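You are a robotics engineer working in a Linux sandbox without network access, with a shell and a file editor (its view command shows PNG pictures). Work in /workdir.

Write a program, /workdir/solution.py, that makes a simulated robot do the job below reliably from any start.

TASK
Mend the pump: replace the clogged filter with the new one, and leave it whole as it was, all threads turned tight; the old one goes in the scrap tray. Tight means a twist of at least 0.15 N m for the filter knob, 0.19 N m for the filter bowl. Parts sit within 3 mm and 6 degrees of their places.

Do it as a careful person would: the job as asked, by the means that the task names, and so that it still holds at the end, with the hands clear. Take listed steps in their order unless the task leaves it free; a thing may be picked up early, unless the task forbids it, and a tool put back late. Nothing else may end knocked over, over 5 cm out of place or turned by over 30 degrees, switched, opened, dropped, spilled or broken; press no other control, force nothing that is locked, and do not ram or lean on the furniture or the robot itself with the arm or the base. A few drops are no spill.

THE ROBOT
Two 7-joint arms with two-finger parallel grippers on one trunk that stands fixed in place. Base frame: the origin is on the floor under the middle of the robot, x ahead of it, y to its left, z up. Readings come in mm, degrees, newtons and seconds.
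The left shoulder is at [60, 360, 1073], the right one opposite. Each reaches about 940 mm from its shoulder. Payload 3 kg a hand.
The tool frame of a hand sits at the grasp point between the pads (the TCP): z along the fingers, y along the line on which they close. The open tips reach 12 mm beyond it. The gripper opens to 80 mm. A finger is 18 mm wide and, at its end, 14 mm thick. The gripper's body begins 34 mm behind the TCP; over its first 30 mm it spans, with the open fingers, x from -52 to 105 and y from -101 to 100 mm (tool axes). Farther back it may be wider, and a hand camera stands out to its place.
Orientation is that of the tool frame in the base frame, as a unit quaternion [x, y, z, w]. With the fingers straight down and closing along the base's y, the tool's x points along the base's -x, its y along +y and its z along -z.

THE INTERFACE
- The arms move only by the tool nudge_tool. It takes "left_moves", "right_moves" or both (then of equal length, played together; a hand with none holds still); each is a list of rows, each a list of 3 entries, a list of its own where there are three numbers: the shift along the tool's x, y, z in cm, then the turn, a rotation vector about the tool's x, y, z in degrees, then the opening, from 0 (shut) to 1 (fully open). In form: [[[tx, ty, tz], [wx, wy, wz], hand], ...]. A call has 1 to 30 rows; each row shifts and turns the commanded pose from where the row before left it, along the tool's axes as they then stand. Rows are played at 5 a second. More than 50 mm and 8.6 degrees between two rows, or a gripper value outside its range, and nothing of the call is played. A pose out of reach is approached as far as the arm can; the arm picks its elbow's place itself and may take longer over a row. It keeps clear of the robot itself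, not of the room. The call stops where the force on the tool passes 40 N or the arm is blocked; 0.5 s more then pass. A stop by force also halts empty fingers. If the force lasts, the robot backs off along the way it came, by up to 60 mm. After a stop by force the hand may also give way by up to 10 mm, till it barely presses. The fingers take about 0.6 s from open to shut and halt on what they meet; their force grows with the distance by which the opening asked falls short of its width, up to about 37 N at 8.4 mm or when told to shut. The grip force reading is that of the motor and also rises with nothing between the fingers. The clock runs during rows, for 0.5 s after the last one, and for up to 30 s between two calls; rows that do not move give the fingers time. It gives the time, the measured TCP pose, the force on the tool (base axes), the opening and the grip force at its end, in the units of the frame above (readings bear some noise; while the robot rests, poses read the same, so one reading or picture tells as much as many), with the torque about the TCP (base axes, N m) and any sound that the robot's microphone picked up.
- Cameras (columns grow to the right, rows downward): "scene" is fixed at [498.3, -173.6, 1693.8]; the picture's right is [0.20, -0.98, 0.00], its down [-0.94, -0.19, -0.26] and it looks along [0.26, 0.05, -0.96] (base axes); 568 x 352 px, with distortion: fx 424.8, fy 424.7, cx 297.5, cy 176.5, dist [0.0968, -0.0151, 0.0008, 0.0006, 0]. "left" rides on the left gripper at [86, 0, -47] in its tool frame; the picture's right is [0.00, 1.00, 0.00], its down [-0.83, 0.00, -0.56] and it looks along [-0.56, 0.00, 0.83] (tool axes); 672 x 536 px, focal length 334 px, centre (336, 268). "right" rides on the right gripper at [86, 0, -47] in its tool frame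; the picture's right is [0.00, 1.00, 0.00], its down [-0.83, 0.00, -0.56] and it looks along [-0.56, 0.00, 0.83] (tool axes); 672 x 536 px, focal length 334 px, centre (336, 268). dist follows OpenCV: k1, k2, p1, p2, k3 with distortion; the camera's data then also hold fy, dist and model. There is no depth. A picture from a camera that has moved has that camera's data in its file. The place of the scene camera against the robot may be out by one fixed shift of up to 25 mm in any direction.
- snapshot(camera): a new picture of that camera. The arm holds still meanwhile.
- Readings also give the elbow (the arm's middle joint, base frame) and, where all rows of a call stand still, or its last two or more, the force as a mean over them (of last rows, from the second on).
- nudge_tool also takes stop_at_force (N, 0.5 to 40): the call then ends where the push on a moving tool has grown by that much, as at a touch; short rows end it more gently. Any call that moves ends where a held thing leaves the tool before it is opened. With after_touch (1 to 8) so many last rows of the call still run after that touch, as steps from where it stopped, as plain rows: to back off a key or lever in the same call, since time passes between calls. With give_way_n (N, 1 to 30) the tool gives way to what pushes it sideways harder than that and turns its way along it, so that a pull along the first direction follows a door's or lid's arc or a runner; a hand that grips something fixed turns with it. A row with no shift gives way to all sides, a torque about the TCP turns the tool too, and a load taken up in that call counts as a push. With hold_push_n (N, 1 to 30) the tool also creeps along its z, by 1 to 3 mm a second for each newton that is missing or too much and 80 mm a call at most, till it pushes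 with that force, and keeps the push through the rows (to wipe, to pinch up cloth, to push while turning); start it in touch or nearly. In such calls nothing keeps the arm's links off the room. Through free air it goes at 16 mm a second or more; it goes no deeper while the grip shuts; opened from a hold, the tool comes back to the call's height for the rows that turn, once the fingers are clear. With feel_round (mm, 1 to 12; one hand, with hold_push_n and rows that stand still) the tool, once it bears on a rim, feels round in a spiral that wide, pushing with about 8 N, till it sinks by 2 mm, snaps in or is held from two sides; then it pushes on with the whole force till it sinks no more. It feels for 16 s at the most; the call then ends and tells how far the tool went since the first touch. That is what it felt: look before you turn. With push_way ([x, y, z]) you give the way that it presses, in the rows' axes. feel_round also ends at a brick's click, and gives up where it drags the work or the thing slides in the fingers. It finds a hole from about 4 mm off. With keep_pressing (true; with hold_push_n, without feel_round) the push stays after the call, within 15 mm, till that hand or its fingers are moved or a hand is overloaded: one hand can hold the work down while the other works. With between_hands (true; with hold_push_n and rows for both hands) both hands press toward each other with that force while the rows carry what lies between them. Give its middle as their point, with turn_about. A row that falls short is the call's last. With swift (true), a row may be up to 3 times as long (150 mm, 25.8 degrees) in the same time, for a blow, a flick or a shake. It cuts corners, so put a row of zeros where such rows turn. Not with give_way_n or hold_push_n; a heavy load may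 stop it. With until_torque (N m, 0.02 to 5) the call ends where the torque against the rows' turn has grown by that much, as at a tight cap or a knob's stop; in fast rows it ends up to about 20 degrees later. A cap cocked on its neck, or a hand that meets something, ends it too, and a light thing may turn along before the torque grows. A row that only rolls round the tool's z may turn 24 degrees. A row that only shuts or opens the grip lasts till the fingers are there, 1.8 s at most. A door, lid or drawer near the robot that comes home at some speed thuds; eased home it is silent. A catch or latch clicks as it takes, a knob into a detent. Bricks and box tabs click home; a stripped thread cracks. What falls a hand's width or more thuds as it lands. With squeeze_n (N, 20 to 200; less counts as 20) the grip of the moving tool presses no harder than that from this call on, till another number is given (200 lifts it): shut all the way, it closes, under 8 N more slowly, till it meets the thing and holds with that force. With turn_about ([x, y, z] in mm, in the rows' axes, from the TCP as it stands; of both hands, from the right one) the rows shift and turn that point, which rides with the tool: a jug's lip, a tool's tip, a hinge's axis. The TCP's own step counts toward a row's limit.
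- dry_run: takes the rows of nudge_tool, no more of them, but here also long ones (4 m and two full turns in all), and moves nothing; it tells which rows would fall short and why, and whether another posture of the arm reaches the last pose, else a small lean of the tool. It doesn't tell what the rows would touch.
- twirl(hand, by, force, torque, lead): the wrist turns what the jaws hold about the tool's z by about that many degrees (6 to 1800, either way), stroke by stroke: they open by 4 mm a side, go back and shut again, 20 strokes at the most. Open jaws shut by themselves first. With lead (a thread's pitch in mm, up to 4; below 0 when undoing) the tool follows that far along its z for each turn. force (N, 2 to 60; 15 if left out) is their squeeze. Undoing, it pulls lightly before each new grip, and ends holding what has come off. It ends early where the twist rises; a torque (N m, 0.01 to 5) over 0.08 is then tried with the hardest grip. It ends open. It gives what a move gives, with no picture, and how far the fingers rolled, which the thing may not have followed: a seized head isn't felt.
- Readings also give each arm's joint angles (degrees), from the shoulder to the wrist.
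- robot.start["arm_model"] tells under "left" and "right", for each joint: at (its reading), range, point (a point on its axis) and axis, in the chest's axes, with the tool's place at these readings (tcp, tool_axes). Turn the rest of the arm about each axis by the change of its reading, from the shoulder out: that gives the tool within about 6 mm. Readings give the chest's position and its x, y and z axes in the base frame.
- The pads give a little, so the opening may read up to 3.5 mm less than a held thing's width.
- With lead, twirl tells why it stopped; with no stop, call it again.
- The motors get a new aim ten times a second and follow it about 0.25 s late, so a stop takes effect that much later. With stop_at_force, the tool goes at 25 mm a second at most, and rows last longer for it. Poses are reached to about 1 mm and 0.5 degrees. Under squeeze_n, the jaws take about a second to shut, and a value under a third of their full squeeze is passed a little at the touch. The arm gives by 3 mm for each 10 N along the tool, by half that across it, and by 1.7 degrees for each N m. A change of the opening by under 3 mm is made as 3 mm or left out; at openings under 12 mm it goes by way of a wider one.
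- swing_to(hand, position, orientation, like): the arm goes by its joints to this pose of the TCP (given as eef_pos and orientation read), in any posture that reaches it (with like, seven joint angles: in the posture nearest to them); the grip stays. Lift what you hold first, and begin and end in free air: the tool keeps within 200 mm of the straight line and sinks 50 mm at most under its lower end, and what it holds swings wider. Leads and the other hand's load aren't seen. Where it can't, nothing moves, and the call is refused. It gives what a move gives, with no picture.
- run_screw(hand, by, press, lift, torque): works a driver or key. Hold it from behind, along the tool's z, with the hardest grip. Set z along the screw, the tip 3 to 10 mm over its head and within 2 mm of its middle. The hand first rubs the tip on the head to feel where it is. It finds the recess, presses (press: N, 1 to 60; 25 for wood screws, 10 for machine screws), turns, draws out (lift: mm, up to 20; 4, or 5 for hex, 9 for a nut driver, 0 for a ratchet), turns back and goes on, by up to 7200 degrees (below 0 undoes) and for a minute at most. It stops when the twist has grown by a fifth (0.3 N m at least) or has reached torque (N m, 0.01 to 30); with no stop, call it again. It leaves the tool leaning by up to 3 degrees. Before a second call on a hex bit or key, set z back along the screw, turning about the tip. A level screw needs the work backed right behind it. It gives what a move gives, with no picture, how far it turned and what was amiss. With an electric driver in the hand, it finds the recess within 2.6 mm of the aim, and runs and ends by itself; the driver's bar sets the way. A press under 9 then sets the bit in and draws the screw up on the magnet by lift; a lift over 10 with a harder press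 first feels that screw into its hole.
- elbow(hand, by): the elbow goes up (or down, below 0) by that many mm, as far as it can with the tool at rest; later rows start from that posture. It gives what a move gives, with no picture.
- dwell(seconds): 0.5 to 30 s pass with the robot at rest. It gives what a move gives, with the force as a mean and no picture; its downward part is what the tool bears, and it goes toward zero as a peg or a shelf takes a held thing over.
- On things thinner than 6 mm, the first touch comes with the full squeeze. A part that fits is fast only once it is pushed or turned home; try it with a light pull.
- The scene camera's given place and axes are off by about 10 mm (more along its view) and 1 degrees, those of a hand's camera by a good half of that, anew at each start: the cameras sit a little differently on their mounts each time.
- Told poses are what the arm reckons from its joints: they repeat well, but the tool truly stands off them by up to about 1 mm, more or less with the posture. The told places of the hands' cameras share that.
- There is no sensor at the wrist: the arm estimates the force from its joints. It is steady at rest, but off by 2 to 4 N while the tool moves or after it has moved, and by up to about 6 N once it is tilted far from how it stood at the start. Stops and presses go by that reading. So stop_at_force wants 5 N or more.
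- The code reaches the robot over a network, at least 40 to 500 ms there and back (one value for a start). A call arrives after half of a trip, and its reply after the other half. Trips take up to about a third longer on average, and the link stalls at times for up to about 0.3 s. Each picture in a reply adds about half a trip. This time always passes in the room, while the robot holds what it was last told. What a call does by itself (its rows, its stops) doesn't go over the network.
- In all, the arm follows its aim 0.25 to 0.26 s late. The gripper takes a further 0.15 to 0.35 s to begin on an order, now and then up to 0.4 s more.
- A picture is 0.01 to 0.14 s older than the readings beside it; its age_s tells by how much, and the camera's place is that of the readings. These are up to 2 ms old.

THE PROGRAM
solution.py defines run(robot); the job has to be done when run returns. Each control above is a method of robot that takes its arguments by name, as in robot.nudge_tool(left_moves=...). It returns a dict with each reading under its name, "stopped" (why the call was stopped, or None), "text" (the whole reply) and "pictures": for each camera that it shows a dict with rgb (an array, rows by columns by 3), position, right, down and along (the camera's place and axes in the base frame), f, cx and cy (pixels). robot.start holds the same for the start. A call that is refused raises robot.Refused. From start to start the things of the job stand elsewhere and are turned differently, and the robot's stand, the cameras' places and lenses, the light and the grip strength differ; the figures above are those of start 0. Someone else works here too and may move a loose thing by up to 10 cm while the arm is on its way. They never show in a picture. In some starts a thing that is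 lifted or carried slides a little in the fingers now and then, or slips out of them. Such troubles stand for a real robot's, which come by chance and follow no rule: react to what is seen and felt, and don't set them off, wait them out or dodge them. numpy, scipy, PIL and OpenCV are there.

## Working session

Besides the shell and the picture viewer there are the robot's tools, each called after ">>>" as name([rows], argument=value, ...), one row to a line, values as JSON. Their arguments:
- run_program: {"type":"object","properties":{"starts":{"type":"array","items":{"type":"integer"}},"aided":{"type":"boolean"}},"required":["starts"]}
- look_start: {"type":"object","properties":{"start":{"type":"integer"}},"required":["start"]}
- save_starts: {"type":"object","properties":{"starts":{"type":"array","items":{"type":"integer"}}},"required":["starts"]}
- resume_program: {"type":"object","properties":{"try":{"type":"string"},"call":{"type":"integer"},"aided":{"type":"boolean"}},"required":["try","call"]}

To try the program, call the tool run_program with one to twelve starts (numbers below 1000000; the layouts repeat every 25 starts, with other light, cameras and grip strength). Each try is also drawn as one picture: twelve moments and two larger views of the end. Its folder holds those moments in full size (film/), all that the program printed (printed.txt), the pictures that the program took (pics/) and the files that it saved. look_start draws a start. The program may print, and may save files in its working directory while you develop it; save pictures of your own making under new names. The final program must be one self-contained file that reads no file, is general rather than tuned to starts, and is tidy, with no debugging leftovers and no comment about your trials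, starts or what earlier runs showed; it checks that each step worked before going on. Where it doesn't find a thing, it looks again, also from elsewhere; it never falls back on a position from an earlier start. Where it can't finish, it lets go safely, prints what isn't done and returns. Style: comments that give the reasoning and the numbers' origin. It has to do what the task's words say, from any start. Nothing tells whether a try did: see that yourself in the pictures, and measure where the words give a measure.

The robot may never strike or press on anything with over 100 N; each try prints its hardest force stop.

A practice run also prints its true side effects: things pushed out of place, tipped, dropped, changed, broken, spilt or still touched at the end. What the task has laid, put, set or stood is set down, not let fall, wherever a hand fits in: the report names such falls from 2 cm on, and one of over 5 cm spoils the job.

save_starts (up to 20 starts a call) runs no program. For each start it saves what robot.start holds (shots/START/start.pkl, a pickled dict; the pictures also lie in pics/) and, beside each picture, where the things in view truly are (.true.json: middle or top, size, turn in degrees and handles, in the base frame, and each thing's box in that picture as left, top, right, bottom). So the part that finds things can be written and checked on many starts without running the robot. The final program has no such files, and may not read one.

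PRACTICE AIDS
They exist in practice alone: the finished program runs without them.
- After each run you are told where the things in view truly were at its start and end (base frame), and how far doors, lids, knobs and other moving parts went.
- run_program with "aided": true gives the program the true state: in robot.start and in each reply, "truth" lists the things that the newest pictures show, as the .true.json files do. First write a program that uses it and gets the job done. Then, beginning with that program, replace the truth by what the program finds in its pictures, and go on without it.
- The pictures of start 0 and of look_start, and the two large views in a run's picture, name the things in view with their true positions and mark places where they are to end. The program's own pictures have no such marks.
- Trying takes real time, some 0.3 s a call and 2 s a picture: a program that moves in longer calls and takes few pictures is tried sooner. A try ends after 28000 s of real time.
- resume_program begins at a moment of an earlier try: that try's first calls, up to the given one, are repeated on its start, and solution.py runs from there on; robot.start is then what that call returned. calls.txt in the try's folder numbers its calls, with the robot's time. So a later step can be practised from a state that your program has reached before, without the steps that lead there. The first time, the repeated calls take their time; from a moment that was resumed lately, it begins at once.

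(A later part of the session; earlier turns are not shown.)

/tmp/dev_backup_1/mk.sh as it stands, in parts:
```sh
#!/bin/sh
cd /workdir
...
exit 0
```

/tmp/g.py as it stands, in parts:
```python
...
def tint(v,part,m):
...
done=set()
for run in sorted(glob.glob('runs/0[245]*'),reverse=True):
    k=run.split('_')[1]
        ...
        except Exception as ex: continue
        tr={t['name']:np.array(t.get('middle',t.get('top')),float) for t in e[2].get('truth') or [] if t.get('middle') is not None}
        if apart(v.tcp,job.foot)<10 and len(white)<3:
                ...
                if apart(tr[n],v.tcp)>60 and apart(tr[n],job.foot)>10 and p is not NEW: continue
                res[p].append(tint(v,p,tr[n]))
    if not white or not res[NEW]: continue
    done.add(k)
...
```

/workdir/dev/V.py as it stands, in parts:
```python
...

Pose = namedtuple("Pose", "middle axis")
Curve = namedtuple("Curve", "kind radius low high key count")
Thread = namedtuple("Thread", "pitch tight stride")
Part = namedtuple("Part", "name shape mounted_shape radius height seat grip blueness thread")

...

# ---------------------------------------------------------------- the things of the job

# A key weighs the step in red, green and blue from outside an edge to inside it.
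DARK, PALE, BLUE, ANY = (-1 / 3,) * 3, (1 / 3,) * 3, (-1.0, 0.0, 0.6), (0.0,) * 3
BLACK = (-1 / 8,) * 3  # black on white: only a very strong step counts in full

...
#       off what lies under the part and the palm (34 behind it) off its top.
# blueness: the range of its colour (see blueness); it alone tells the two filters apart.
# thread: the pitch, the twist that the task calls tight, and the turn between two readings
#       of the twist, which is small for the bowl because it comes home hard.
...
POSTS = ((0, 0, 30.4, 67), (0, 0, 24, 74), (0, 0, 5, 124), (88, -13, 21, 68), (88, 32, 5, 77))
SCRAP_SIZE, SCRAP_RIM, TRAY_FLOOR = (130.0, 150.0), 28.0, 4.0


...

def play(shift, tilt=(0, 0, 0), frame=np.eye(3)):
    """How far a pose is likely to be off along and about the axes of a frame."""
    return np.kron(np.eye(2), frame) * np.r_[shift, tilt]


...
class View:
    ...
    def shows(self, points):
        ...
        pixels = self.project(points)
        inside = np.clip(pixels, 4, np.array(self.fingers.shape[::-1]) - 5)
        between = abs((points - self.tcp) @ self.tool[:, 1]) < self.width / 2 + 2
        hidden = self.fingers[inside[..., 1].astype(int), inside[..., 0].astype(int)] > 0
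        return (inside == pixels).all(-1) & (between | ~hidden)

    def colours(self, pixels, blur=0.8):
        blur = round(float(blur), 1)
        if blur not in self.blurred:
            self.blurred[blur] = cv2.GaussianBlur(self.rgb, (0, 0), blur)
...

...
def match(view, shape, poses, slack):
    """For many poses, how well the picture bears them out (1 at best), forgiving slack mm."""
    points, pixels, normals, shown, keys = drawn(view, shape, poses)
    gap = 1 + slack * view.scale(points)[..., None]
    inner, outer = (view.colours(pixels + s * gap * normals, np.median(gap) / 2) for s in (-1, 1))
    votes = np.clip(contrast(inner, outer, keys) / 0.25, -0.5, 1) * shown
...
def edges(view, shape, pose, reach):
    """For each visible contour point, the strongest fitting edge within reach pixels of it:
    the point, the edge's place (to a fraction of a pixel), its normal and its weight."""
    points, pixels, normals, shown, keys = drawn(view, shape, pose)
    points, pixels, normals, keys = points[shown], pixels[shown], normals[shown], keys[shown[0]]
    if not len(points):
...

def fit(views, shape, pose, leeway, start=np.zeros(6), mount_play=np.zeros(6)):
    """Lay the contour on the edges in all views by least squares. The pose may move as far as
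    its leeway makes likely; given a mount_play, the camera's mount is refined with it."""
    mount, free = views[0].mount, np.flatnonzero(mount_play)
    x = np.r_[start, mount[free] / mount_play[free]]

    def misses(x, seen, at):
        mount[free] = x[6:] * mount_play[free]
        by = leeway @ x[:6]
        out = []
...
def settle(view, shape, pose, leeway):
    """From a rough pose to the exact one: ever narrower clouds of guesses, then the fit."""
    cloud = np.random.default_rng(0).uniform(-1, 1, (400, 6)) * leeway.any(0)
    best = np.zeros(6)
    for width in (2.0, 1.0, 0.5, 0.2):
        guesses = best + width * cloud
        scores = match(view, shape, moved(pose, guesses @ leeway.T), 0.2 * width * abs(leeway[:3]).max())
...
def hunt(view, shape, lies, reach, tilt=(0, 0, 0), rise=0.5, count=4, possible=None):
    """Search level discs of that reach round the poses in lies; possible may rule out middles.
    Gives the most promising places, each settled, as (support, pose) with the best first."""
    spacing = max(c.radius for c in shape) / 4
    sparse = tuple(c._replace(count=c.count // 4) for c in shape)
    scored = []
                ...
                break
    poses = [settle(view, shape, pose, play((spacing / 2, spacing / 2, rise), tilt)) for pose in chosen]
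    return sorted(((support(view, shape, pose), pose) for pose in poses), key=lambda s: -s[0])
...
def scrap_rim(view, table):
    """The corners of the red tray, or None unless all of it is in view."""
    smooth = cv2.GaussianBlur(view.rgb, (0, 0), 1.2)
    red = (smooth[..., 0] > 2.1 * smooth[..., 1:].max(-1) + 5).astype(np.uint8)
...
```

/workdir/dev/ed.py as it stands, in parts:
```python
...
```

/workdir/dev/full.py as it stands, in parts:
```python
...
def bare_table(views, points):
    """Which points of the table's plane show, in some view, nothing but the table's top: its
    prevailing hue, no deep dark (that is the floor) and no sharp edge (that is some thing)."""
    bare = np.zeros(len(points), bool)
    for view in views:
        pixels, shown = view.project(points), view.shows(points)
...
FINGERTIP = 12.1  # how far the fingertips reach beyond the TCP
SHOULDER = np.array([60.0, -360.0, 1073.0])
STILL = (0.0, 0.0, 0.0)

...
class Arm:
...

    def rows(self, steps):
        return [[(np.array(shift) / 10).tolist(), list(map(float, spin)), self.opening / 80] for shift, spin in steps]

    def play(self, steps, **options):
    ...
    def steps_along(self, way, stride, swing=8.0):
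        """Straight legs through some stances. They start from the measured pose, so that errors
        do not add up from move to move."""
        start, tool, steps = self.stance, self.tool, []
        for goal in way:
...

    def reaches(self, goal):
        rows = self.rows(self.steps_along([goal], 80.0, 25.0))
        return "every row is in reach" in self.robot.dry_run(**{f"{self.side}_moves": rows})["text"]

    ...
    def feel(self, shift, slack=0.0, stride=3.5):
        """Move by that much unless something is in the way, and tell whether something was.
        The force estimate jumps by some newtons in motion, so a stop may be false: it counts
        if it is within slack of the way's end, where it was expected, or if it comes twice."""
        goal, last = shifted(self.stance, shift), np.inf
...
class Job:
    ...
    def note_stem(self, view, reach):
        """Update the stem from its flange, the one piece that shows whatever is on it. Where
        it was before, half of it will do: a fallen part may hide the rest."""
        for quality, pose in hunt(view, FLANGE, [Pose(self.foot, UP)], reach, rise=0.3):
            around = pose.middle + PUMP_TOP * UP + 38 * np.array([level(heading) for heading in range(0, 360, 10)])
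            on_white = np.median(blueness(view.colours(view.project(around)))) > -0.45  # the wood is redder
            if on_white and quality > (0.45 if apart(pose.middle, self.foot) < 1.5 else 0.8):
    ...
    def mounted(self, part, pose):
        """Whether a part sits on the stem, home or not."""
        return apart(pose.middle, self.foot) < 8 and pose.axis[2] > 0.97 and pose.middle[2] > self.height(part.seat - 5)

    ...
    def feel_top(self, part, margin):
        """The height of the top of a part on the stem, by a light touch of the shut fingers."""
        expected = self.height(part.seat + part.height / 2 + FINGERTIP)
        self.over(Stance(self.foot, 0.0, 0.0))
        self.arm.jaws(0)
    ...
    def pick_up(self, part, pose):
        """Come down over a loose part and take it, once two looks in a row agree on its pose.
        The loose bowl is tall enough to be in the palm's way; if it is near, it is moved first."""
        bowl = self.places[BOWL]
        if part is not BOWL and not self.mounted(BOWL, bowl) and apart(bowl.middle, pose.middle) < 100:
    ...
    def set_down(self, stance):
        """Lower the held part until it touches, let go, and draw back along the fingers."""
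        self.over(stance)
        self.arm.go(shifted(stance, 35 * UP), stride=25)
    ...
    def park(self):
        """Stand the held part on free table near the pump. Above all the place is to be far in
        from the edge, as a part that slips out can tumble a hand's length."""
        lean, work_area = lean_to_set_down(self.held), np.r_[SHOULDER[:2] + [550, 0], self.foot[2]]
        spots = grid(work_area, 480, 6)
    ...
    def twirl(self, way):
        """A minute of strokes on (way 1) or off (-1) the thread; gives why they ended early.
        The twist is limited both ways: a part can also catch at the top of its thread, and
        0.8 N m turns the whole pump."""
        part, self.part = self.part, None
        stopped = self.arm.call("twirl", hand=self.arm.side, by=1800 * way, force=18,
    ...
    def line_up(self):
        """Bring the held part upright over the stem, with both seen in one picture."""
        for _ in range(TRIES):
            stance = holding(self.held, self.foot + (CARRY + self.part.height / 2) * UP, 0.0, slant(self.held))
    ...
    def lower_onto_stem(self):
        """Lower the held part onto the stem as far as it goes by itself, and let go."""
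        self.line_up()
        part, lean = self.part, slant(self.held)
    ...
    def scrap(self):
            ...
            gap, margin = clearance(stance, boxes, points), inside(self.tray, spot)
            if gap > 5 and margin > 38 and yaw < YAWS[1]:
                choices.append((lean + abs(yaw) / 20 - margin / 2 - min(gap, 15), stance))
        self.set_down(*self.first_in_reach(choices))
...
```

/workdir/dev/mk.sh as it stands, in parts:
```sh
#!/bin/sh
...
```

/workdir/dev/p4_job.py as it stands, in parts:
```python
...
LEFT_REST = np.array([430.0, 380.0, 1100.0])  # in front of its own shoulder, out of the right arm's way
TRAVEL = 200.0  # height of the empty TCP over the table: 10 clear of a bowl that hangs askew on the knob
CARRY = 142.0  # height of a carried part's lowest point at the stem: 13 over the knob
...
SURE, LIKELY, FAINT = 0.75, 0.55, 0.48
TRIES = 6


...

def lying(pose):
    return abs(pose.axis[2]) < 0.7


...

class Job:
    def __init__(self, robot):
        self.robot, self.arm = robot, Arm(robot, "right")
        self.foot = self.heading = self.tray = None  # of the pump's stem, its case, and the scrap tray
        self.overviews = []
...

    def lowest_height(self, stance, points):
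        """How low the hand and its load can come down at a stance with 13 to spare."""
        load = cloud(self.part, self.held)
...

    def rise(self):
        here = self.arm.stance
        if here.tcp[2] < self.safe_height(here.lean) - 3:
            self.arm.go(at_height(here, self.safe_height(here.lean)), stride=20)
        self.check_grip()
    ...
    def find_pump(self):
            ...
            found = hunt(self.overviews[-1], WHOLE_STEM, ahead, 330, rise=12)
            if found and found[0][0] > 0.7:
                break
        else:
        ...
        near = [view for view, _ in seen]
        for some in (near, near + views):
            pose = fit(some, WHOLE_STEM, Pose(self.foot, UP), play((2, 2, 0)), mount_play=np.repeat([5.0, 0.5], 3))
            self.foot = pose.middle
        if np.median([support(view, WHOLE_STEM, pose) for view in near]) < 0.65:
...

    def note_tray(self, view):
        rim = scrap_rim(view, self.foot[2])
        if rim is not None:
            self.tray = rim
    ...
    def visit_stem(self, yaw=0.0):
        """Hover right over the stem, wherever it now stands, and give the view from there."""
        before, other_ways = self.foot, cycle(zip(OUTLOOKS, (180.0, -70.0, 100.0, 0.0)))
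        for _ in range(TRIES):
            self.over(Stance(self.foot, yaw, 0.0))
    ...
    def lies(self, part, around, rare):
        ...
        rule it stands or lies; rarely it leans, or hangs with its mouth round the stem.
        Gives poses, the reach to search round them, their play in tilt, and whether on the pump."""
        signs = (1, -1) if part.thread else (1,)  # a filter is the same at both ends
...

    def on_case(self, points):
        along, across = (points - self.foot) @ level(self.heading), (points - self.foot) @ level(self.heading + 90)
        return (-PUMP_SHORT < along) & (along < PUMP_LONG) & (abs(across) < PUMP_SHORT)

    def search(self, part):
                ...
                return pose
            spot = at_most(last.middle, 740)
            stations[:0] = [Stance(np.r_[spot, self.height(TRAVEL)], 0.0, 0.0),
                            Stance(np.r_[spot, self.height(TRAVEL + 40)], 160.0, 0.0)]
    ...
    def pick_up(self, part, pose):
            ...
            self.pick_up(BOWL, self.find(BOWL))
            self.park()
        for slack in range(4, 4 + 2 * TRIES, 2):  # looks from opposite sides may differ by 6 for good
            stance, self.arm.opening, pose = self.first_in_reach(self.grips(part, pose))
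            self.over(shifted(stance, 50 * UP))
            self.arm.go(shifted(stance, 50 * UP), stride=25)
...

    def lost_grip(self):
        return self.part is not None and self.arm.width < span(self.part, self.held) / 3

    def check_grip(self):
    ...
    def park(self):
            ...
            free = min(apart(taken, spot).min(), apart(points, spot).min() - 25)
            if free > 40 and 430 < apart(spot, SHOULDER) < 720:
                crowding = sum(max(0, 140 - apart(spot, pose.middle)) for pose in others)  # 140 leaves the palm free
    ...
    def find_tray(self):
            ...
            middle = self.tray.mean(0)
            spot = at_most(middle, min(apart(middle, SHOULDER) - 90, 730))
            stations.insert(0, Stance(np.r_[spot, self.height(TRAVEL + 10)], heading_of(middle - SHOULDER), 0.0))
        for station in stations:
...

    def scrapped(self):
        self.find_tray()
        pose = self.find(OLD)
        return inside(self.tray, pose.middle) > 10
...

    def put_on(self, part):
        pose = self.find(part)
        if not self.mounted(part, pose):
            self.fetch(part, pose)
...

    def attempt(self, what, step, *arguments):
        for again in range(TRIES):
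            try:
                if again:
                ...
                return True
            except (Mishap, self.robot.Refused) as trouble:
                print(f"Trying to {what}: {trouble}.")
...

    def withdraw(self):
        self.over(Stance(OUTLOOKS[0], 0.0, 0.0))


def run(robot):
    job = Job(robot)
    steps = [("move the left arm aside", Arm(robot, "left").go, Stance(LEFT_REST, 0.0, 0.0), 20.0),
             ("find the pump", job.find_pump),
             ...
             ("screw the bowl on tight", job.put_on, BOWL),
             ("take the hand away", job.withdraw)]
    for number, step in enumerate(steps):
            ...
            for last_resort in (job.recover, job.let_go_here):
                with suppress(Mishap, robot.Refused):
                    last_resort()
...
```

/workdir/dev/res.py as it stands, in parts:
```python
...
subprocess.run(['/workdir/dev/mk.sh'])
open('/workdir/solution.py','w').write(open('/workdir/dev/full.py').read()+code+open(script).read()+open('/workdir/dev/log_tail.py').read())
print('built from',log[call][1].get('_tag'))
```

```bash
cd /workdir; sed -i "s/t.get('middle',t.get('top'))/t['centre']/; s/t.get('middle') is not None/t.get('centre') is not None/" /tmp/g.py; dev/py /tmp/g.py
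```

```text
052_start52 white -0.18 ('new', array([-0.4 , -0.25, -0.24, -0.07])) ('clo', array([-0.67, -0.67, -0.66, -0.66])) ('kno', array([0.04, 0.28, 0.53, 0.8 ]))
052_start45 white -0.14 ('new', array([-0.33, -0.18, -0.16, -0.14])) ('clo', array([-0.67, -0.66, -0.65, -0.64])) ('kno', array([0.1 , 0.32, 0.69, 0.84]))
052_start4 white -0.14 ('new', array([-0.36, -0.16, -0.11, -0.04])) ('clo', array([-0.66, -0.66, -0.65, -0.65])) ('kno', array([0.17, 0.28, 0.71, 0.86]))
052_start38 white -0.21 ('new', array([-0.45, -0.34, -0.27, -0.24])) ('clo', array([-0.7, -0.7, -0.7, -0.7])) ('kno', array([-0.07,  0.26,  0.55,  0.81]))
052_start31 white -0.12 ('new', array([-0.32, -0.17, -0.17, -0.06])) ('clo', array([-0.64, -0.63, -0.63, -0.63])) ('kno', array([0.08, 0.32, 0.67, 1.1 ]))
052_start17 white -0.20 ('new', array([-0.41, -0.32, -0.22, -0.09])) ('clo', array([-0.78, -0.78, -0.78, -0.78])) ('kno', array([-0.02,  0.27,  0.66,  0.85]))
040_start5 white -0.16 ('new', array([-0.41, -0.22, -0.21, -0.16])) ('clo', array([-0.69, -0.69, -0.68, -0.68])) ('kno', array([-0.03,  0.26,  0.6 ,  0.95]))
040_start24 white -0.19 ('new', array([-0.45, -0.33, -0.29, -0.21])) ('clo', array([-0.71, -0.71, -0.71, -0.71])) ('kno', array([-0.03,  0.24,  0.57,  0.77]))
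023_start23 white -0.12 ('new', array([-0.32, -0.23, -0.16, -0.03])) ('clo', array([-0.61, -0.61, -0.61, -0.61])) ('kno', array([0.07, 0.32, 0.66, 0.82]))
023_start22 white -0.21 ('new', array([-0.45, -0.32, -0.3 , -0.21])) ('clo', array([-0.76, -0.76, -0.75, -0.75])) ('kno', array([-0.05,  0.27,  0.65,  0.94]))
023_start21 white -0.17 ('new', array([-0.4 , -0.27, -0.23, -0.21])) ('clo', array([-0.71, -0.71, -0.71, -0.71])) ('kno', array([-0.01,  0.25,  0.62,  0.96]))
023_start20 white -0.19 ('new', array([-0.39, -0.25, -0.24, -0.13])) ('clo', array([-0.76, -0.75, -0.74, -0.73])) ('kno', array([-0.09,  0.28,  0.69,  0.86]))
023_start2 white -0.15 ('new', array([-0.36, -0.21, -0.2 , -0.07])) ('clo', array([-0.68, -0.68, -0.67, -0.67])) ('kno', array([0.1 , 0.32, 0.69, 0.83]))
023_start19 white -0.12 ('new', array([-0.37, -0.15, -0.14, -0.04])) ('clo', array([-0.56, -0.56, -0.56, -0.55])) ('kno', array([0.1 , 0.31, 0.61, 0.84]))
021_start9 white -0.18 ('new', array([-0.41, -0.22, -0.21, -0.17])) ('clo', array([-1.13, -0.79, -0.68, -0.1 ])) ('kno', array([0.01, 0.25, 0.41, 0.84]))
021_start18 white -0.19 ('new', array([-0.37, -0.24, -0.23, -0.17])) ('clo', array([-1.1 , -0.92, -0.73, -0.73])) ('kno', array([-0.02,  0.55,  0.73,  0.99]))
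021_start16 white -0.17 ('new', array([-0.36, -0.28, -0.26, -0.19])) ('clo', array([-1.1 , -0.91, -0.72, -0.71])) ('kno', array([0.11, 0.3 , 0.68, 0.9 ]))
021_start15 white -0.20 ('new', array([-0.43, -0.24, -0.22, -0.2 ])) ('clo', array([-1.06, -0.9 , -0.73, -0.73])) ('kno', array([-0.02,  0.28,  0.68,  1.04]))
021_start1 white -0.16 ('new', array([-0.39, -0.26, -0.22, -0.05])) ('clo', array([-1.02, -0.84, -0.66, -0.65])) ('kno', array([-0.01,  0.27,  0.62,  1.1 ]))
```

```bash
cd /workdir; python3 - <<'E'
s=open('/tmp/g.py').read()
s=s.replace("res[p].append(tint(v,p,tr[n]))","res[p].append(tint(v,p,tr[n]))\n                if p is NEW and white and run[5:8] in ('052',) and run[-2:] in ('38','17'): print('   ',s['i'],e[1]['_tag'][:50],round(res[p][-1],2),round(apart(tr[n],v.tcp)),round(apart(tr[n],job.foot)))")
s=s.replace("'runs/0[245]*'","'runs/052*'")
open('/tmp/g2.py','w').write(s)
E
dev/py /tmp/g2.py
```

```text
052_start52 white -0.18 ('new', array([-0.4 , -0.25, -0.24, -0.07])) ('clo', array([-0.67, -0.67, -0.66, -0.66])) ('kno', array([0.04, 0.28, 0.53, 0.8 ]))
052_start45 white -0.14 ('new', array([-0.33, -0.18, -0.16, -0.14])) ('clo', array([-0.67, -0.66, -0.65, -0.64])) ('kno', array([0.1 , 0.32, 0.69, 0.84]))
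052_start4 white -0.14 ('new', array([-0.36, -0.16, -0.11, -0.04])) ('clo', array([-0.66, -0.66, -0.65, -0.65])) ('kno', array([0.17, 0.28, 0.71, 0.86]))
    125 search<find<put_on -0.24 5 275
    129 look_closely<pick_up<fetch<put_on -0.3 2 275
    139 line_up<lower_onto_stem<put_on -0.45 0 1
    147 visit_stem<put_on -0.24 1 1
052_start38 white -0.21 ('new', array([-0.45, -0.34, -0.27, -0.24])) ('clo', array([-0.7, -0.7, -0.7, -0.7])) ('kno', array([-0.07,  0.26,  0.55,  0.81]))
052_start31 white -0.12 ('new', array([-0.32, -0.17, -0.17, -0.06])) ('clo', array([-0.64, -0.63, -0.63, -0.63])) ('kno', array([0.08, 0.32, 0.67, 1.1 ]))
    157 search<find<put_on -0.21 2 255
    161 look_closely<pick_up<fetch<put_on -0.31 0 255
    173 search<find<put_on -0.21 36 129
    177 look_closely<pick_up<fetch<put_on -0.36 0 129
    186 line_up<lower_onto_stem<put_on -0.41 2 3
    192 visit_stem<put_on -0.23 1 0
052_start17 white -0.20 ('new', array([-0.41, -0.32, -0.22, -0.09])) ('clo', array([-0.78, -0.78, -0.78, -0.78])) ('kno', array([-0.02,  0.27,  0.66,  0.85]))
```

```bash
cd /workdir; mkdir -p dev/bak; cp dev/p[1-4]_*.py dev/bak/; cat > /tmp/e.py <<'E'
from ed import *
import re
edit(H,[
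('''Pose = namedtuple("Pose", "middle axis")
Curve = namedtuple("Curve", "kind radius low high key count")
''','''Pose = namedtuple("Pose", "middle axis")
# An edge of a round body that reaches from low to high along the axis, sampled at count points.
Curve = namedtuple("Curve", "kind radius low high key count")
'''),
('''# ---------------------------------------------------------------- the things of the job

''','''# ---------------------------------------------------------------- the things of the job
# The sizes and colours are those of this make of pump and its trays, as the hand's camera
# shows them from close by. Where the things stand, and how high the table is, is found anew.

'''),
('''# blueness: the range of its colour (see blueness); it alone tells the two filters apart.
''','''# blueness: the range of its colour (see blueness), split midway between the blue knob (0.7),
#       the white filter (-0.2) and the brown one (-0.7); it alone tells the two filters apart.
'''),
('''SCRAP_SIZE, SCRAP_RIM, TRAY_FLOOR = (130.0, 150.0), 28.0, 4.0
''','''SCRAP_SIZE, SCRAP_RIM, TRAY_FLOOR = (130.0, 150.0), 28.0, 4.0  # the red tray's sides and height; a tray's floor
'''),
])
edit(V,[
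('def play(shift, tilt=(0, 0, 0), frame=np.eye(3)):\n    """How far a pose is likely to be off along and about the axes of a frame."""',
 'def spread(shift, tilt=(0, 0, 0), frame=np.eye(3)):\n    """A leeway: how far a pose is likely to be off along and about the axes of a frame."""'),
('''        inside = np.clip(pixels, 4, np.array(self.fingers.shape[::-1]) - 5)
        between = abs((points - self.tcp) @ self.tool[:, 1]) < self.width / 2 + 2
        hidden = self.fingers[inside[..., 1].astype(int), inside[..., 0].astype(int)] > 0
        return (inside == pixels).all(-1) & (between | ~hidden)
''','''        framed = np.clip(pixels, 4, np.array(self.fingers.shape[::-1]) - 5)
        in_gap = abs((points - self.tcp) @ self.tool[:, 1]) < self.width / 2 + 2
        hidden = self.fingers[framed[..., 1].astype(int), framed[..., 0].astype(int)] > 0
        return (framed == pixels).all(-1) & (in_gap | ~hidden)
'''),
('''    def colours(self, pixels, blur=0.8):
''','''    def colours(self, pixels, blur=0.8):
        """The colours at these pixels; the least blur is just enough to quiet the grain."""
'''),
('''    """For many poses, how well the picture bears them out (1 at best), forgiving slack mm."""
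''','''    """For many poses, how well the picture bears them out (1 at best), forgiving slack mm.
    A step of a quarter of the brightness is a full vote, so that no one strong edge can win.
    A contour of which less than 70 % is in view is marked down, as a scrap of it fits anywhere."""
'''),
('''    the point, the edge's place (to a fraction of a pixel), its normal and its weight."""
''','''    the point, the edge's place (to a fraction of a pixel), its normal and its weight.
    Steps under 3 % are grain and weigh nothing; from 11 % on they weigh in full."""
'''),
('''def fit(views, shape, pose, leeway, start=np.zeros(6), mount_play=np.zeros(6)):
    """Lay the contour on the edges in all views by least squares. The pose may move as far as
    its leeway makes likely; given a mount_play, the camera's mount is refined with it."""
    mount, free = views[0].mount, np.flatnonzero(mount_play)
    x = np.r_[start, mount[free] / mount_play[free]]
''','''def fit(views, shape, pose, leeway, start=np.zeros(6), mount_leeway=np.zeros(6)):
    """Lay the contour on the edges in all views by least squares. The pose may move as far as
    its leeway makes likely; given a mount_leeway, the camera's mount is refined with it."""
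    mount, free = views[0].mount, np.flatnonzero(mount_leeway)
    x = np.r_[start, mount[free] / mount_leeway[free]]
'''),
('''        mount[free] = x[6:] * mount_play[free]
        by =''','''        mount[free] = x[6:] * mount_leeway[free]
        by ='''),
('''        mount[free] = x[6:] * mount_play[free]
    return''','''        mount[free] = x[6:] * mount_leeway[free]
    return'''),
('''    """From a rough pose to the exact one: ever narrower clouds of guesses, then the fit."""
    cloud = np''','''    """From a rough pose to the exact one: ever narrower swarms of guesses, then the fit.
    Of guesses that match alike, a slight penalty picks the one nearest to the rough pose."""
    swarm = np'''),
('best + width * cloud','best + width * swarm'),
('''    Gives the most promising places, each settled, as (support, pose) with the best first."""
''','''    Gives the most promising places, each settled, as (support, pose) with the best first.
    To save time, a quarter of the contour's points first sifts the grid, in batches."""
'''),
('play((spacing / 2, spacing / 2, rise), tilt)','spread((spacing / 2, spacing / 2, rise), tilt)'),
('''    """The corners of the red tray, or None unless all of it is in view."""
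''','''    """The corners of the red tray, or None unless all of it is in view. Its red is about three
    times its green or blue; in wood that ratio is under 1.5."""
'''),
])
edit(A,[
('''SHOULDER = np.array([60.0, -360.0, 1073.0])
''','''SHOULDER = np.array([60.0, -360.0, 1073.0])  # the right one; like the hand's sizes, from the robot's data
'''),
('''    def rows(self, steps):
''','''    def rows(self, steps):
        """The robot wants shifts in cm and the opening as a share of its 80 mm."""
'''),
('''        """Straight legs through some stances. They start from the measured pose, so that errors
        do not add up from move to move."""
''','''        """Straight legs through some stances, in rows within the robot's 50 mm and 8.6 degrees.
        They start from the measured pose, so that errors do not add up from move to move."""
'''),
('''    def reaches(self, goal):
''','''    def reaches(self, goal):
        """Ask without moving; a dry run takes longer rows than a move does."""
'''),
('''        The force estimate jumps by some newtons in motion, so a stop may be false: it counts
''','''        The force estimate jumps by some newtons in motion, so a stop at 7 may be false: it counts
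'''),
])
s=open(J).read()
s=re.sub(r'(?<![\w.])play\(', 'spread(', s).replace('mount_play=','mount_leeway=')
open(J,'w').write(s)
edit(J,[
('''TRIES = 6
''','''TRIES = 6  # enough for a step to get over several slips in a row
'''),
('''class Job:
    def __init__''','''class Job:
    """The steps of the job, and what is known of the things on the table."""

    def __init__'''),
('''    def lowest_height(self, stance, points):
        """How low the hand and its load can come down at a stance with 13 to spare."""''',
'''    def lowest_height(self, stance, points):
        """How low the hand and its load can come down at a stance, with the same 13 to spare."""'''),
('''    def rise(self):
        here = self.arm.stance
        if here.tcp[2] <''','''    def rise(self):
        """Go straight up to the safe height. Until the table is known, the hand stays high anyway."""
        here = self.arm.stance
        if self.foot is not None and here.tcp[2] <'''),
('''            self.park()
        if self.foot is not None:
            self.rise()
''','''            self.park()
        self.rise()
'''),
('''            if found and found[0][0] > 0.7:
''','''            if found and found[0][0] > 0.7:  # over any chance likeness
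'''),
('''        for some in (near, near + views):
            pose = fit(some, WHOLE_STEM, Pose(self.foot, UP), spread((2, 2, 0)), mount_leeway=np.repeat([5.0, 0.5], 3))
''','''        for some in (near, near + views):
            pose = fit(some, WHOLE_STEM, Pose(self.foot, UP), spread((2, 2, 0)), mount_leeway=np.repeat([5, 0.5], 3))
'''),
('''        """Hover right over the stem, wherever it now stands, and give the view from there."""
''','''        """Hover right over the stem, wherever it now stands, and give the view from there.
        Someone may have moved the pump by 100, which the wider search covers."""
'''),
('''        Gives poses, the reach to search round them, their play in tilt, and whether on the pump."""''',
 '''        Gives poses, the reach to search round them, their leeway in tilt, and whether on the pump."""'''),
('''            spot = at_most(last.middle, 740)
''','''            spot = at_most(last.middle, REACH)
'''),
('''apart(middle, SHOULDER) - 90, 730))
''','''apart(middle, SHOULDER) - 90, REACH - 10))  # from there it is all in view
'''),
('''if free > 40 and 430 < apart(spot, SHOULDER) < 720:''','''if free > 40 and 430 < apart(spot, SHOULDER) < REACH - 20:  # any nearer, the arm is cramped'''),
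('''TRAVEL = 200.0''','''REACH = 740.0  # how far out from the shoulder the hand still points straight down with ease
TRAVEL = 200.0'''),
('''    def attempt(self, what, step, *arguments):
        for again''','''    def attempt(self, what, step, *arguments):
        """Run a step, and after each mishap recover and run it again. Tells whether it worked."""
        for again'''),
('''            except (Mishap, self.robot.Refused) as trouble:''','''            except self.troubles as trouble:'''),
('''        self.robot, self.arm = robot, Arm(robot, "right")
''','''        self.arm = Arm(robot, "right")
        self.troubles = (Mishap, robot.Refused, ValueError)  # the last from a picture with nothing to measure
'''),
('''with suppress(Mishap, robot.Refused):''','''with suppress(*job.troubles):'''),
('''             ("take the hand away", job.withdraw)]''','''             ("see the clogged filter still in the scrap tray", job.scrap),
             ("take the hand away", job.withdraw)]'''),
('''    def put_on(self, part):
''','''    def put_on(self, part):
        """Put a part on the stem, screw it tight if it has a thread, and see it in its seat."""
'''),
('''    def scrapped(self):
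''','''    def scrapped(self):
        """Whether a fresh look shows the clogged filter's middle well within the tray's rim."""
'''),
('''    def withdraw(self):
''','''    def withdraw(self):
        """Leave the hand high and clear of the pump."""
'''),
('''    def on_case(self, points):
''','''    def on_case(self, points):
        """Which points lie over the pump's case."""
'''),
('''    def lost_grip(self):
''','''    def lost_grip(self):
        """Told to shut, the jaws close up once the part is gone."""
'''),
('''    def note_tray(self, view):
''','''    def note_tray(self, view):
        """Update the scrap tray if the view shows it, and tell whether it does."""
'''),
('''def lying(pose):
''','''def lying(pose):
    """Nearer to level than to upright."""
'''),
('''def run(robot):
''','''def run(robot):
    """Do the steps in their order; at the first that cannot be done, let go safely and say what is left."""
'''),
])
E
dev/py /tmp/e.py && dev/mk.sh && grep -n "self.robot" dev/p4_job.py; awk 'length>120{print FILENAME": "FNR": "length}' dev/p[1-4]_*.py; sed -n '/def grips/,/def look_closely/p' dev/p4_job.py
```

```text
    def grips(self, part, pose):
        """All clear ways to take a loose part, as (cost, stance, opening, pose with its axis toward
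        the end that will be up). The usual grip costs least. One that is shallow, narrow, or on a
        lying part askew, further down or by the ends, serves to get the part out of a corner."""
        points = self.obstacles(but=part)
        points, body = points[apart(points, pose.middle) < 200], cloud(part, pose)
        floor = max(pose.middle[2] - depth(part, pose.axis), self.foot[2])
        if lying(pose):
            ways = product(heading_of(pose.axis) + np.arange(-270, 361, 90), (0, -20, 20), (0, 1, 2, 2.5))
        else:
            ways = product(range(-80, 220, 10), [0], [0])
        for (square, skew, slide), lean, shallow, narrow in product(ways, np.arange(-22.5, 46, 7.5), (0, 4), (0, 9)):
            yaw = float(square + skew)
            # A filter has no top of its own: its end toward the camera is the one that can be raised.
            flip = not part.thread and pose.axis @ (-level(yaw) if lying(pose) else UP) < 0
            meant = Pose(pose.middle, -pose.axis if flip else pose.axis)
            ends = by_ends(in_hand(meant, Stance(pose.middle, yaw, lean)))
            if ends:  # the fingertips come down to just over its axis
                tcp = pose.middle + (part.radius / 5 + FINGERTIP) * UP
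            elif lying(pose):  # they come 6 past its widest
                tcp = pose.middle + (1 - slide) * part.grip * meant.axis + 6 * UP
            else:
                tcp = pose.middle + part.grip * np.sign(pose.axis[2]) * pose.axis
                skew = angle(pose.axis, level(yaw + 90)) - 90
            stance = at_height(Stance(tcp, yaw, lean), max(tcp[2] + shallow, floor + 2.5 + hand_drop(lean)))
            held = in_hand(meant, stance)
            opening = min(span(part, held) + GAPE - narrow, 80.0)
            boxes = hand_boxes(opening)
            if YAWS[0] < yaw < YAWS[1] and stance.tcp[2] < tcp[2] + 4.5 and clearance(stance, boxes, body) > 2:
                gap = clearance(stance, boxes, points)
                awry = 200 if ends else abs((slant(held) - lean_to_set_down(held) + 180) % 360 - 180)
                failures = sum(abs(yaw - failed) < 20 for failed in self.failed_grips)
                cost = abs(lean) / 2 + abs(yaw) / 50 + 6 * shallow + 3 * narrow + 40 * slide + 5 * abs(skew)
                if gap > 2:
                    yield cost + (part is not OLD) * awry + 40 * failures + 2 * max(0, 12 - gap), stance, opening, meant

    def look_closely(self, part, pose):
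```

```bash
cd /workdir; cat > /tmp/e.py <<'E'
from ed import *
edit(J,[
('''        lying part askew, further down or by the ends, serves to get the part out of a corner."""
        points = self.obstacles(but=part)
''','''        lying part askew, further down or by the ends, serves to get the part out of a corner.
        Costs are on the scale of degrees by which the part would be set down awry. The hand keeps
        2 from everything, twice what the arm is off by, and 12 where there is a choice."""
        points = self.obstacles(but=part)
'''),
('''        """Whether a part sits on the stem, home or not."""
''','''        """Whether a part sits on the stem, home or not: within 8 of its axis and 14 degrees."""
'''),
('''        it was before, half of it will do: a fallen part may hide the rest."""
''','''        it was before, half of it will do: a fallen part may hide the rest. Unlike other dark
        rings it has the white case all round it."""
'''),
('''> -0.45  # the wood is redder''','''> -0.45  # white reads -0.2'''),
('''        """The height of the top of a part on the stem, by a light touch of the shut fingers."""
''','''        """The height of the top of a part on the stem, by a light touch of the shut fingers.
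        They feel from margin above where it is expected to as far below."""
'''),
('''        The loose bowl is tall enough to be in the palm's way; if it is near, it is moved first."""
''','''        The loose bowl is tall enough to be in the way of the palm, which spans 100 to each side;
        if it is that near, it is moved first."""
'''),
('''        """Lower the held part until it touches, let go, and draw back along the fingers."""
''','''        """Lower the held part until it touches, let go, and draw back along the fingers. The part
        may have slid in them, so the touch may come up to 10 early or late; any more, and there
        is something else at that place."""
'''),
('''        from the edge, as a part that slips out can tumble a hand's length."""
''','''        from the edge, as a part that slips out can tumble a hand's length. It needs 40 of bare
        table all round for the open fingers. The costs are in mm of detour."""
'''),
('''        The twist is limited both ways: a part can also catch at the top of its thread, and
        0.8 N m turns the whole pump."""
''','''        The twist is limited both ways: a part can also catch at the top of its thread, and
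        0.8 N m turns the whole pump. A loose thread needs no more than half the full squeeze."""
'''),
('''        """Bring the held part upright over the stem, with both seen in one picture."""
''','''        """Bring the held part upright over the stem. Both are seen in one picture, so that what
        is left of the camera's error drops out."""
'''),
('''        """Lower the held part onto the stem as far as it goes by itself, and let go."""
''','''        """Lower the held part onto the stem as far as it goes by itself, and let go. If it bears
        on a rim on the way, the hand feels round for the hole."""
'''),
('''            if gap > 5 and margin > 38 and yaw < YAWS[1]:
''','''            if gap > 5 and margin > 38 and yaw < YAWS[1]:  # 38: the filter's radius and an open finger
'''),
])
edit(V,[
('''    prevailing hue, no deep dark (that is the floor) and no sharp edge (that is some thing)."""
''','''    prevailing hue, no deep dark (that is the floor) and no sharp edge (that is some thing).
    The limits are logarithms of ratios, set wide enough to let the wood's grain and shadows pass."""
'''),
])
E
dev/py /tmp/e.py && dev/mk.sh; awk 'length>120{print FILENAME": "FNR": "length}' dev/p[1-4]_*.py; python3 - <<'E'
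import ast,re,collections
src=open('/workdir/dev/full.py').read(); t=ast.parse(src)
names=collections.Counter(re.findall(r'[A-Za-z_]\w*',re.sub(r'#.*','',src)))
defs=[n.name for n in ast.walk(t) if isinstance(n,(ast.FunctionDef,ast.ClassDef))]
top=[x.id for n in t.body if isinstance(n,ast.Assign) for tg in n.targets for x in ast.walk(tg) if isinstance(x,ast.Name)]
imports=[a.asname or a.name for n in t.body if isinstance(n,(ast.Import,ast.ImportFrom)) for a in n.names]
print('unused',[n for n in defs+top+imports if names[n]<2])
glob=set(n.name for n in t.body if isinstance(n,(ast.FunctionDef,ast.ClassDef)))|set(top)|set(imports)
import builtins
for f in ast.walk(t):
    if isinstance(f,ast.FunctionDef):
        st={x.id for x in ast.walk(f) if isinstance(x,ast.Name) and isinstance(x.ctx,ast.Store)}|{a.arg for a in f.args.args}
        ld={x.id for x in ast.walk(f) if isinstance(x,ast.Name) and isinstance(x.ctx,ast.Load)}
        if st&(glob|set(dir(builtins)))-{'_'}: print('shadow',f.name,st&(glob|set(dir(builtins))))
        if st-ld-{'_','self'}: print('unread',f.name,st-ld-{'_','self'})
allst={x.id for x in ast.walk(t) if isinstance(x,ast.Name) and isinstance(x.ctx,ast.Store)}|{x.arg for x in ast.walk(t) if isinstance(x,ast.arg)}|set(defs)|glob|set(dir(builtins))|{h.name for h in ast.walk(t) if isinstance(h,ast.ExceptHandler)}
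print('undefined',{x.id for x in ast.walk(t) if isinstance(x,ast.Name)}-allst)
print(len(src.splitlines()))
E
grep -n -i -E "start [0-9]|trial|earlier|run showed|debug|TODO|truth|open\(" dev/full.py
```

```text
unused []
undefined set()
1355
```

```bash
cd /workdir; cat dev/res.py; cat dev/x_drop3.py; python3 dev/trace.py runs/051_start22 | tail -22 | cut -c1-170; tail -12 runs/051_start22/calls.txt | cut -c1-120; wc -l runs/051_start22/calls.txt
```

```text
"""res.py run call script -> solution.py that restores the Job's state at that call and runs script's body(job, robot)"""
import sys,pickle,numpy as np,subprocess
run,call,script=sys.argv[1],int(sys.argv[2]),sys.argv[3]
log=pickle.load(open(f'/workdir/runs/{run}/log.pkl','rb'))
j=log[call+1][1]['_job']
def L(x): return None if x is None else np.array(x).tolist()
code=f'''

def _restore(robot):
    job = Job(robot); P = {{p.name: p for p in (KNOB, BOWL, NEW, OLD)}}
    job.foot = np.array({L(j['foot'])}); job.heading = {j['heading']}; job.arm.mount[:] = {L(j['mount'])}
    tray = {L(j['tray'])}; job.tray = None if tray is None else np.array(tray)
    job.places = {{P[k]: Pose(np.array(v[0]), np.array(v[1])) for k, v in {({k:L(v) for k,v in j['places'].items()})}.items()}}
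    job.part = P.get({j['part']!r}); held = {L(j['held'])}
    job.held = held and Pose(np.array(held[0]), np.array(held[1]))
    job.arm.opening = 0.0 if job.part else job.arm.width
    return job

def run(robot):
    body(_restore(robot), robot)
'''
subprocess.run(['/workdir/dev/mk.sh'])
open('/workdir/solution.py','w').write(open('/workdir/dev/full.py').read()+code+open(script).read()+open('/workdir/dev/log_tail.py').read())
print('built from',log[call][1].get('_tag'))
NAMES = {KNOB: "filter knob", NEW: "filter", BOWL: "filter bowl", OLD: "clogged filter"}
def _where(job, robot, part):
    rep = robot.snapshot(camera="right"); T = {t["name"]: t for t in rep["truth"]}
    if NAMES[part] not in T:
        T.update({t["name"]: t for t in robot.snapshot(camera="scene")["truth"]})
    t = T.get(NAMES[part]); p = T.get("vacuum therapy pump")
    return (t and ((np.array(t["centre"]) - job.foot).round().tolist(), t["tilt"])), p and (p["centre"][:2], p["yaw"])
def body(job, robot):
    part = job.part or PART; a = job.arm
    if a.width > 70: job.part = None
    job.survey()
    def place():
        pose = job.find(part)
        if not job.mounted(part, pose):
            job.fetch(part, pose); job.lower_onto_stem()
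    for off, way in PLAN:
        if job.part:
            job.over(Stance(job.foot + off * level(job.heading + way), 0.0, 0.0))
            a.jaws(80)
            a.opening = 80.0; job.let_go(); a.call("dwell", seconds=2); job.rise()
        print(f"drop {off}/{way}:", _where(job, robot, part)); t0 = a.reply["clock"]
        if not job.attempt("place", place):
            print("FAILED"); break
        job.rise(); print(f"   after {a.reply['clock'] - t0:.0f}s:", _where(job, robot, part))
        if not job.attempt("lift", job.unscrew if part.thread else lambda p: (job.straddle(p), job.draw_off()), part):
            print("FAILED to lift"); break
TRIES = 4
200 nudge go<over<body t=773 p=[ 749.9 -143.9  898.7] y=0 l=0 w=26.1
201 nudge jaws<body t=775 p=[ 749.9 -143.9  898.3] y=0 l=0 w=79.8
202 nudge jaws<let_go<body t=776 p=[ 749.9 -143.8  898.3] y=0 l=0 w=79.8
203 dwell body t=778 p=[ 749.9 -143.8  898.3] y=0 l=0 w=79.8
204 nudge go<rise<body t=780 p=[ 749.8 -144.2  940.7] y=0 l=0 w=79.8
205 snaps _where<body foot=None P[763,-120,802]y-115 N[748,-153,834] K[762,-92,809]t180 B[649,-280,777] O[746,101,764]
206 nudge go<over<visit_stem<search<find<place<body t=781 p=[ 747.3 -153.4  940.4] y=-0 l=0 w=79.8
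207 snaps visit_stem<search<find<place<body foot=[ 747.5 -153.7  740.7] P[763,-120,802]y-115 N[748,-153,834] K[762,-92,809]t180 B[649,-280,777] O[746,101,764]
208 nudge go<over<search<find<place<body t=782 p=[ 751.  -144.   940.7] y=-0 l=0 w=79.8
209 snaps search<find<place<body foot=[ 747.6 -153.9  740.7] P[763,-120,802]y-115 N[748,-153,834] K[762,-92,809]t180 B[649,-280,777] O[746,101,764]
210 dwell recover<body t=786 p=[ 751.  -144.1  940.9] y=-0 l=0 w=79.8
211 nudge jaws<let_go<recover<body t=786 p=[ 751.  -144.1  940.9] y=-0 l=0 w=79.8
212 nudge go<over<search<find<place<body t=787 p=[751.2 -96.9 940.7] y=-0 l=0 w=79.8
213 snaps search<find<place<body foot=[ 747.6 -153.9  740.7] P[763,-120,802]y-115 N[748,-153,834] K[762,-92,809]t180 B[649,-280,777] O[746,101,764]
214 dwell recover<body t=791 p=[751.1 -96.2 940.7] y=-0 l=0 w=79.8
215 nudge jaws<let_go<recover<body t=792 p=[751.1 -96.2 940.7] y=-0 l=0 w=79.8
216 nudge go<over<search<find<place<body t=793 p=[752.1 -96.6 941.1] y=0 l=0 w=79.8
217 snaps search<find<place<body foot=[ 747.6 -153.9  740.7] P[763,-120,802]y-115 N[748,-153,834] K[762,-92,809]t180 B[649,-280,777] O[746,101,764]
218 dwell recover<body t=796 p=[752.  -96.5 940.8] y=0 l=0 w=79.8
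219 nudge jaws<let_go<recover<body t=797 p=[752.  -96.5 940.8] y=0 l=0 w=79.8
220 nudge go<over<search<find<place<body t=798 p=[750.7 -96.6 940.6] y=0 l=0 w=79.8
221 snaps search<find<place<body foot=[ 747.6 -153.9  740.7] P[763,-120,802]y-115 N[748,-153,834] K[762,-92,809]t180 B[649,-280,777] O[746,101,764]
362 785.5 s dwell
363 786.4 s nudge_tool
364 787.4 s nudge_tool
365 787.5 s snapshot
366 791.1 s dwell
367 791.9 s nudge_tool
368 792.8 s nudge_tool
369 792.8 s snapshot
370 796.5 s dwell
371 797.2 s nudge_tool
372 798.0 s nudge_tool
373 798.1 s snapshot
373 runs/051_start22/calls.txt
```

```bash
cd /workdir; cat > /tmp/x.py <<'E'
def body(job, robot):
    job.survey()
    print(job.attempt("knob", job.put_on, KNOB))
E
python3 dev/res.py 051_start22 220 /tmp/x.py
```

```text
built from go<over<search<find<place<body
```

>>> resume_program(try="051_start22", call=372, aided=true)

```text
start 22: the program ran to its end; ended at 1154 s after 140 calls; force stops 0; side effects: none; picture: runs/053_start22/film.png
truly, at the start (base frame, mm): vacuum therapy pump middle [764.0, -120.0, 802.0], turned -115.0 degrees; filter middle [776.0, -421.0, 764.0], turned -82.0 degrees; filter knob middle [749.0, -153.0, 861.0], turned -115.0 degrees; filter bowl middle [749.0, -153.0, 844.0], turned -115.0 degrees; clogged filter middle [749.0, -153.0, 834.0], turned -115.0 degrees; scrap top [776.0, 102.0, 744.0], turned -64.0 degrees; scrap tray middle [776.0, 102.0, 754.0], turned -64.0 degrees
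truly, at the end (base frame, mm): vacuum therapy pump middle [762.0, -121.0, 802.0], turned -115.0 degrees; filter middle [747.0, -153.0, 834.0], turned -80.0 degrees; filter knob middle [747.0, -154.0, 861.0], turned -50.0 degrees; filter bowl middle [649.0, -280.0, 777.0], turned 65.0 degrees; clogged filter middle [746.0, 101.0, 764.0], turned -112.0 degrees; scrap top [776.0, 102.0, 744.0], turned -64.0 degrees; spares tray middle [826.0, -386.0, 746.0], turned -83.0 degrees; scrap tray middle [776.0, 102.0, 754.0], turned -64.0 degrees; leaflet middle [1077.0, -264.0, 873.0], turned -91.0 degrees
The knob took a twist of 0.49 N m.
True
```

```bash
cd /workdir; dev/mk.sh; cp dev/full.py solution.py; python3 -m py_compile solution.py; tail -25 solution.py; md5sum solution.py
```

```text
        self.over(Stance(OUTLOOKS[0], 0.0, 0.0))


def run(robot):
    """Do the steps in their order; at the first that cannot be done, let go safely and say what is left."""
    job = Job(robot)
    steps = [("move the left arm aside", Arm(robot, "left").go, Stance(LEFT_REST, 0.0, 0.0), 20.0),
             ("find the pump", job.find_pump),
             ("find the new filter", job.find, NEW),
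             ("take the bowl off", job.take_off, BOWL),
             ("take the knob off", job.take_off, KNOB),
             ("put the clogged filter in the scrap tray", job.scrap),
             ("put the new filter on", job.put_on, NEW),
             ("screw the knob on tight", job.put_on, KNOB),
             ("screw the bowl on tight", job.put_on, BOWL),
             ("see the clogged filter still in the scrap tray", job.scrap),
             ("take the hand away", job.withdraw)]
    for number, step in enumerate(steps):
        if not job.attempt(*step):
            for last_resort in (job.recover, job.let_go_here):
                with suppress(*job.troubles):
                    last_resort()
            print("Not done: " + "; ".join(what for what, *_ in steps[number:]) + ".")
            return
    print("Done: the filter is changed, and knob and bowl are tight.")
6979ff577fc916952058ff384768cac4  solution.py
```

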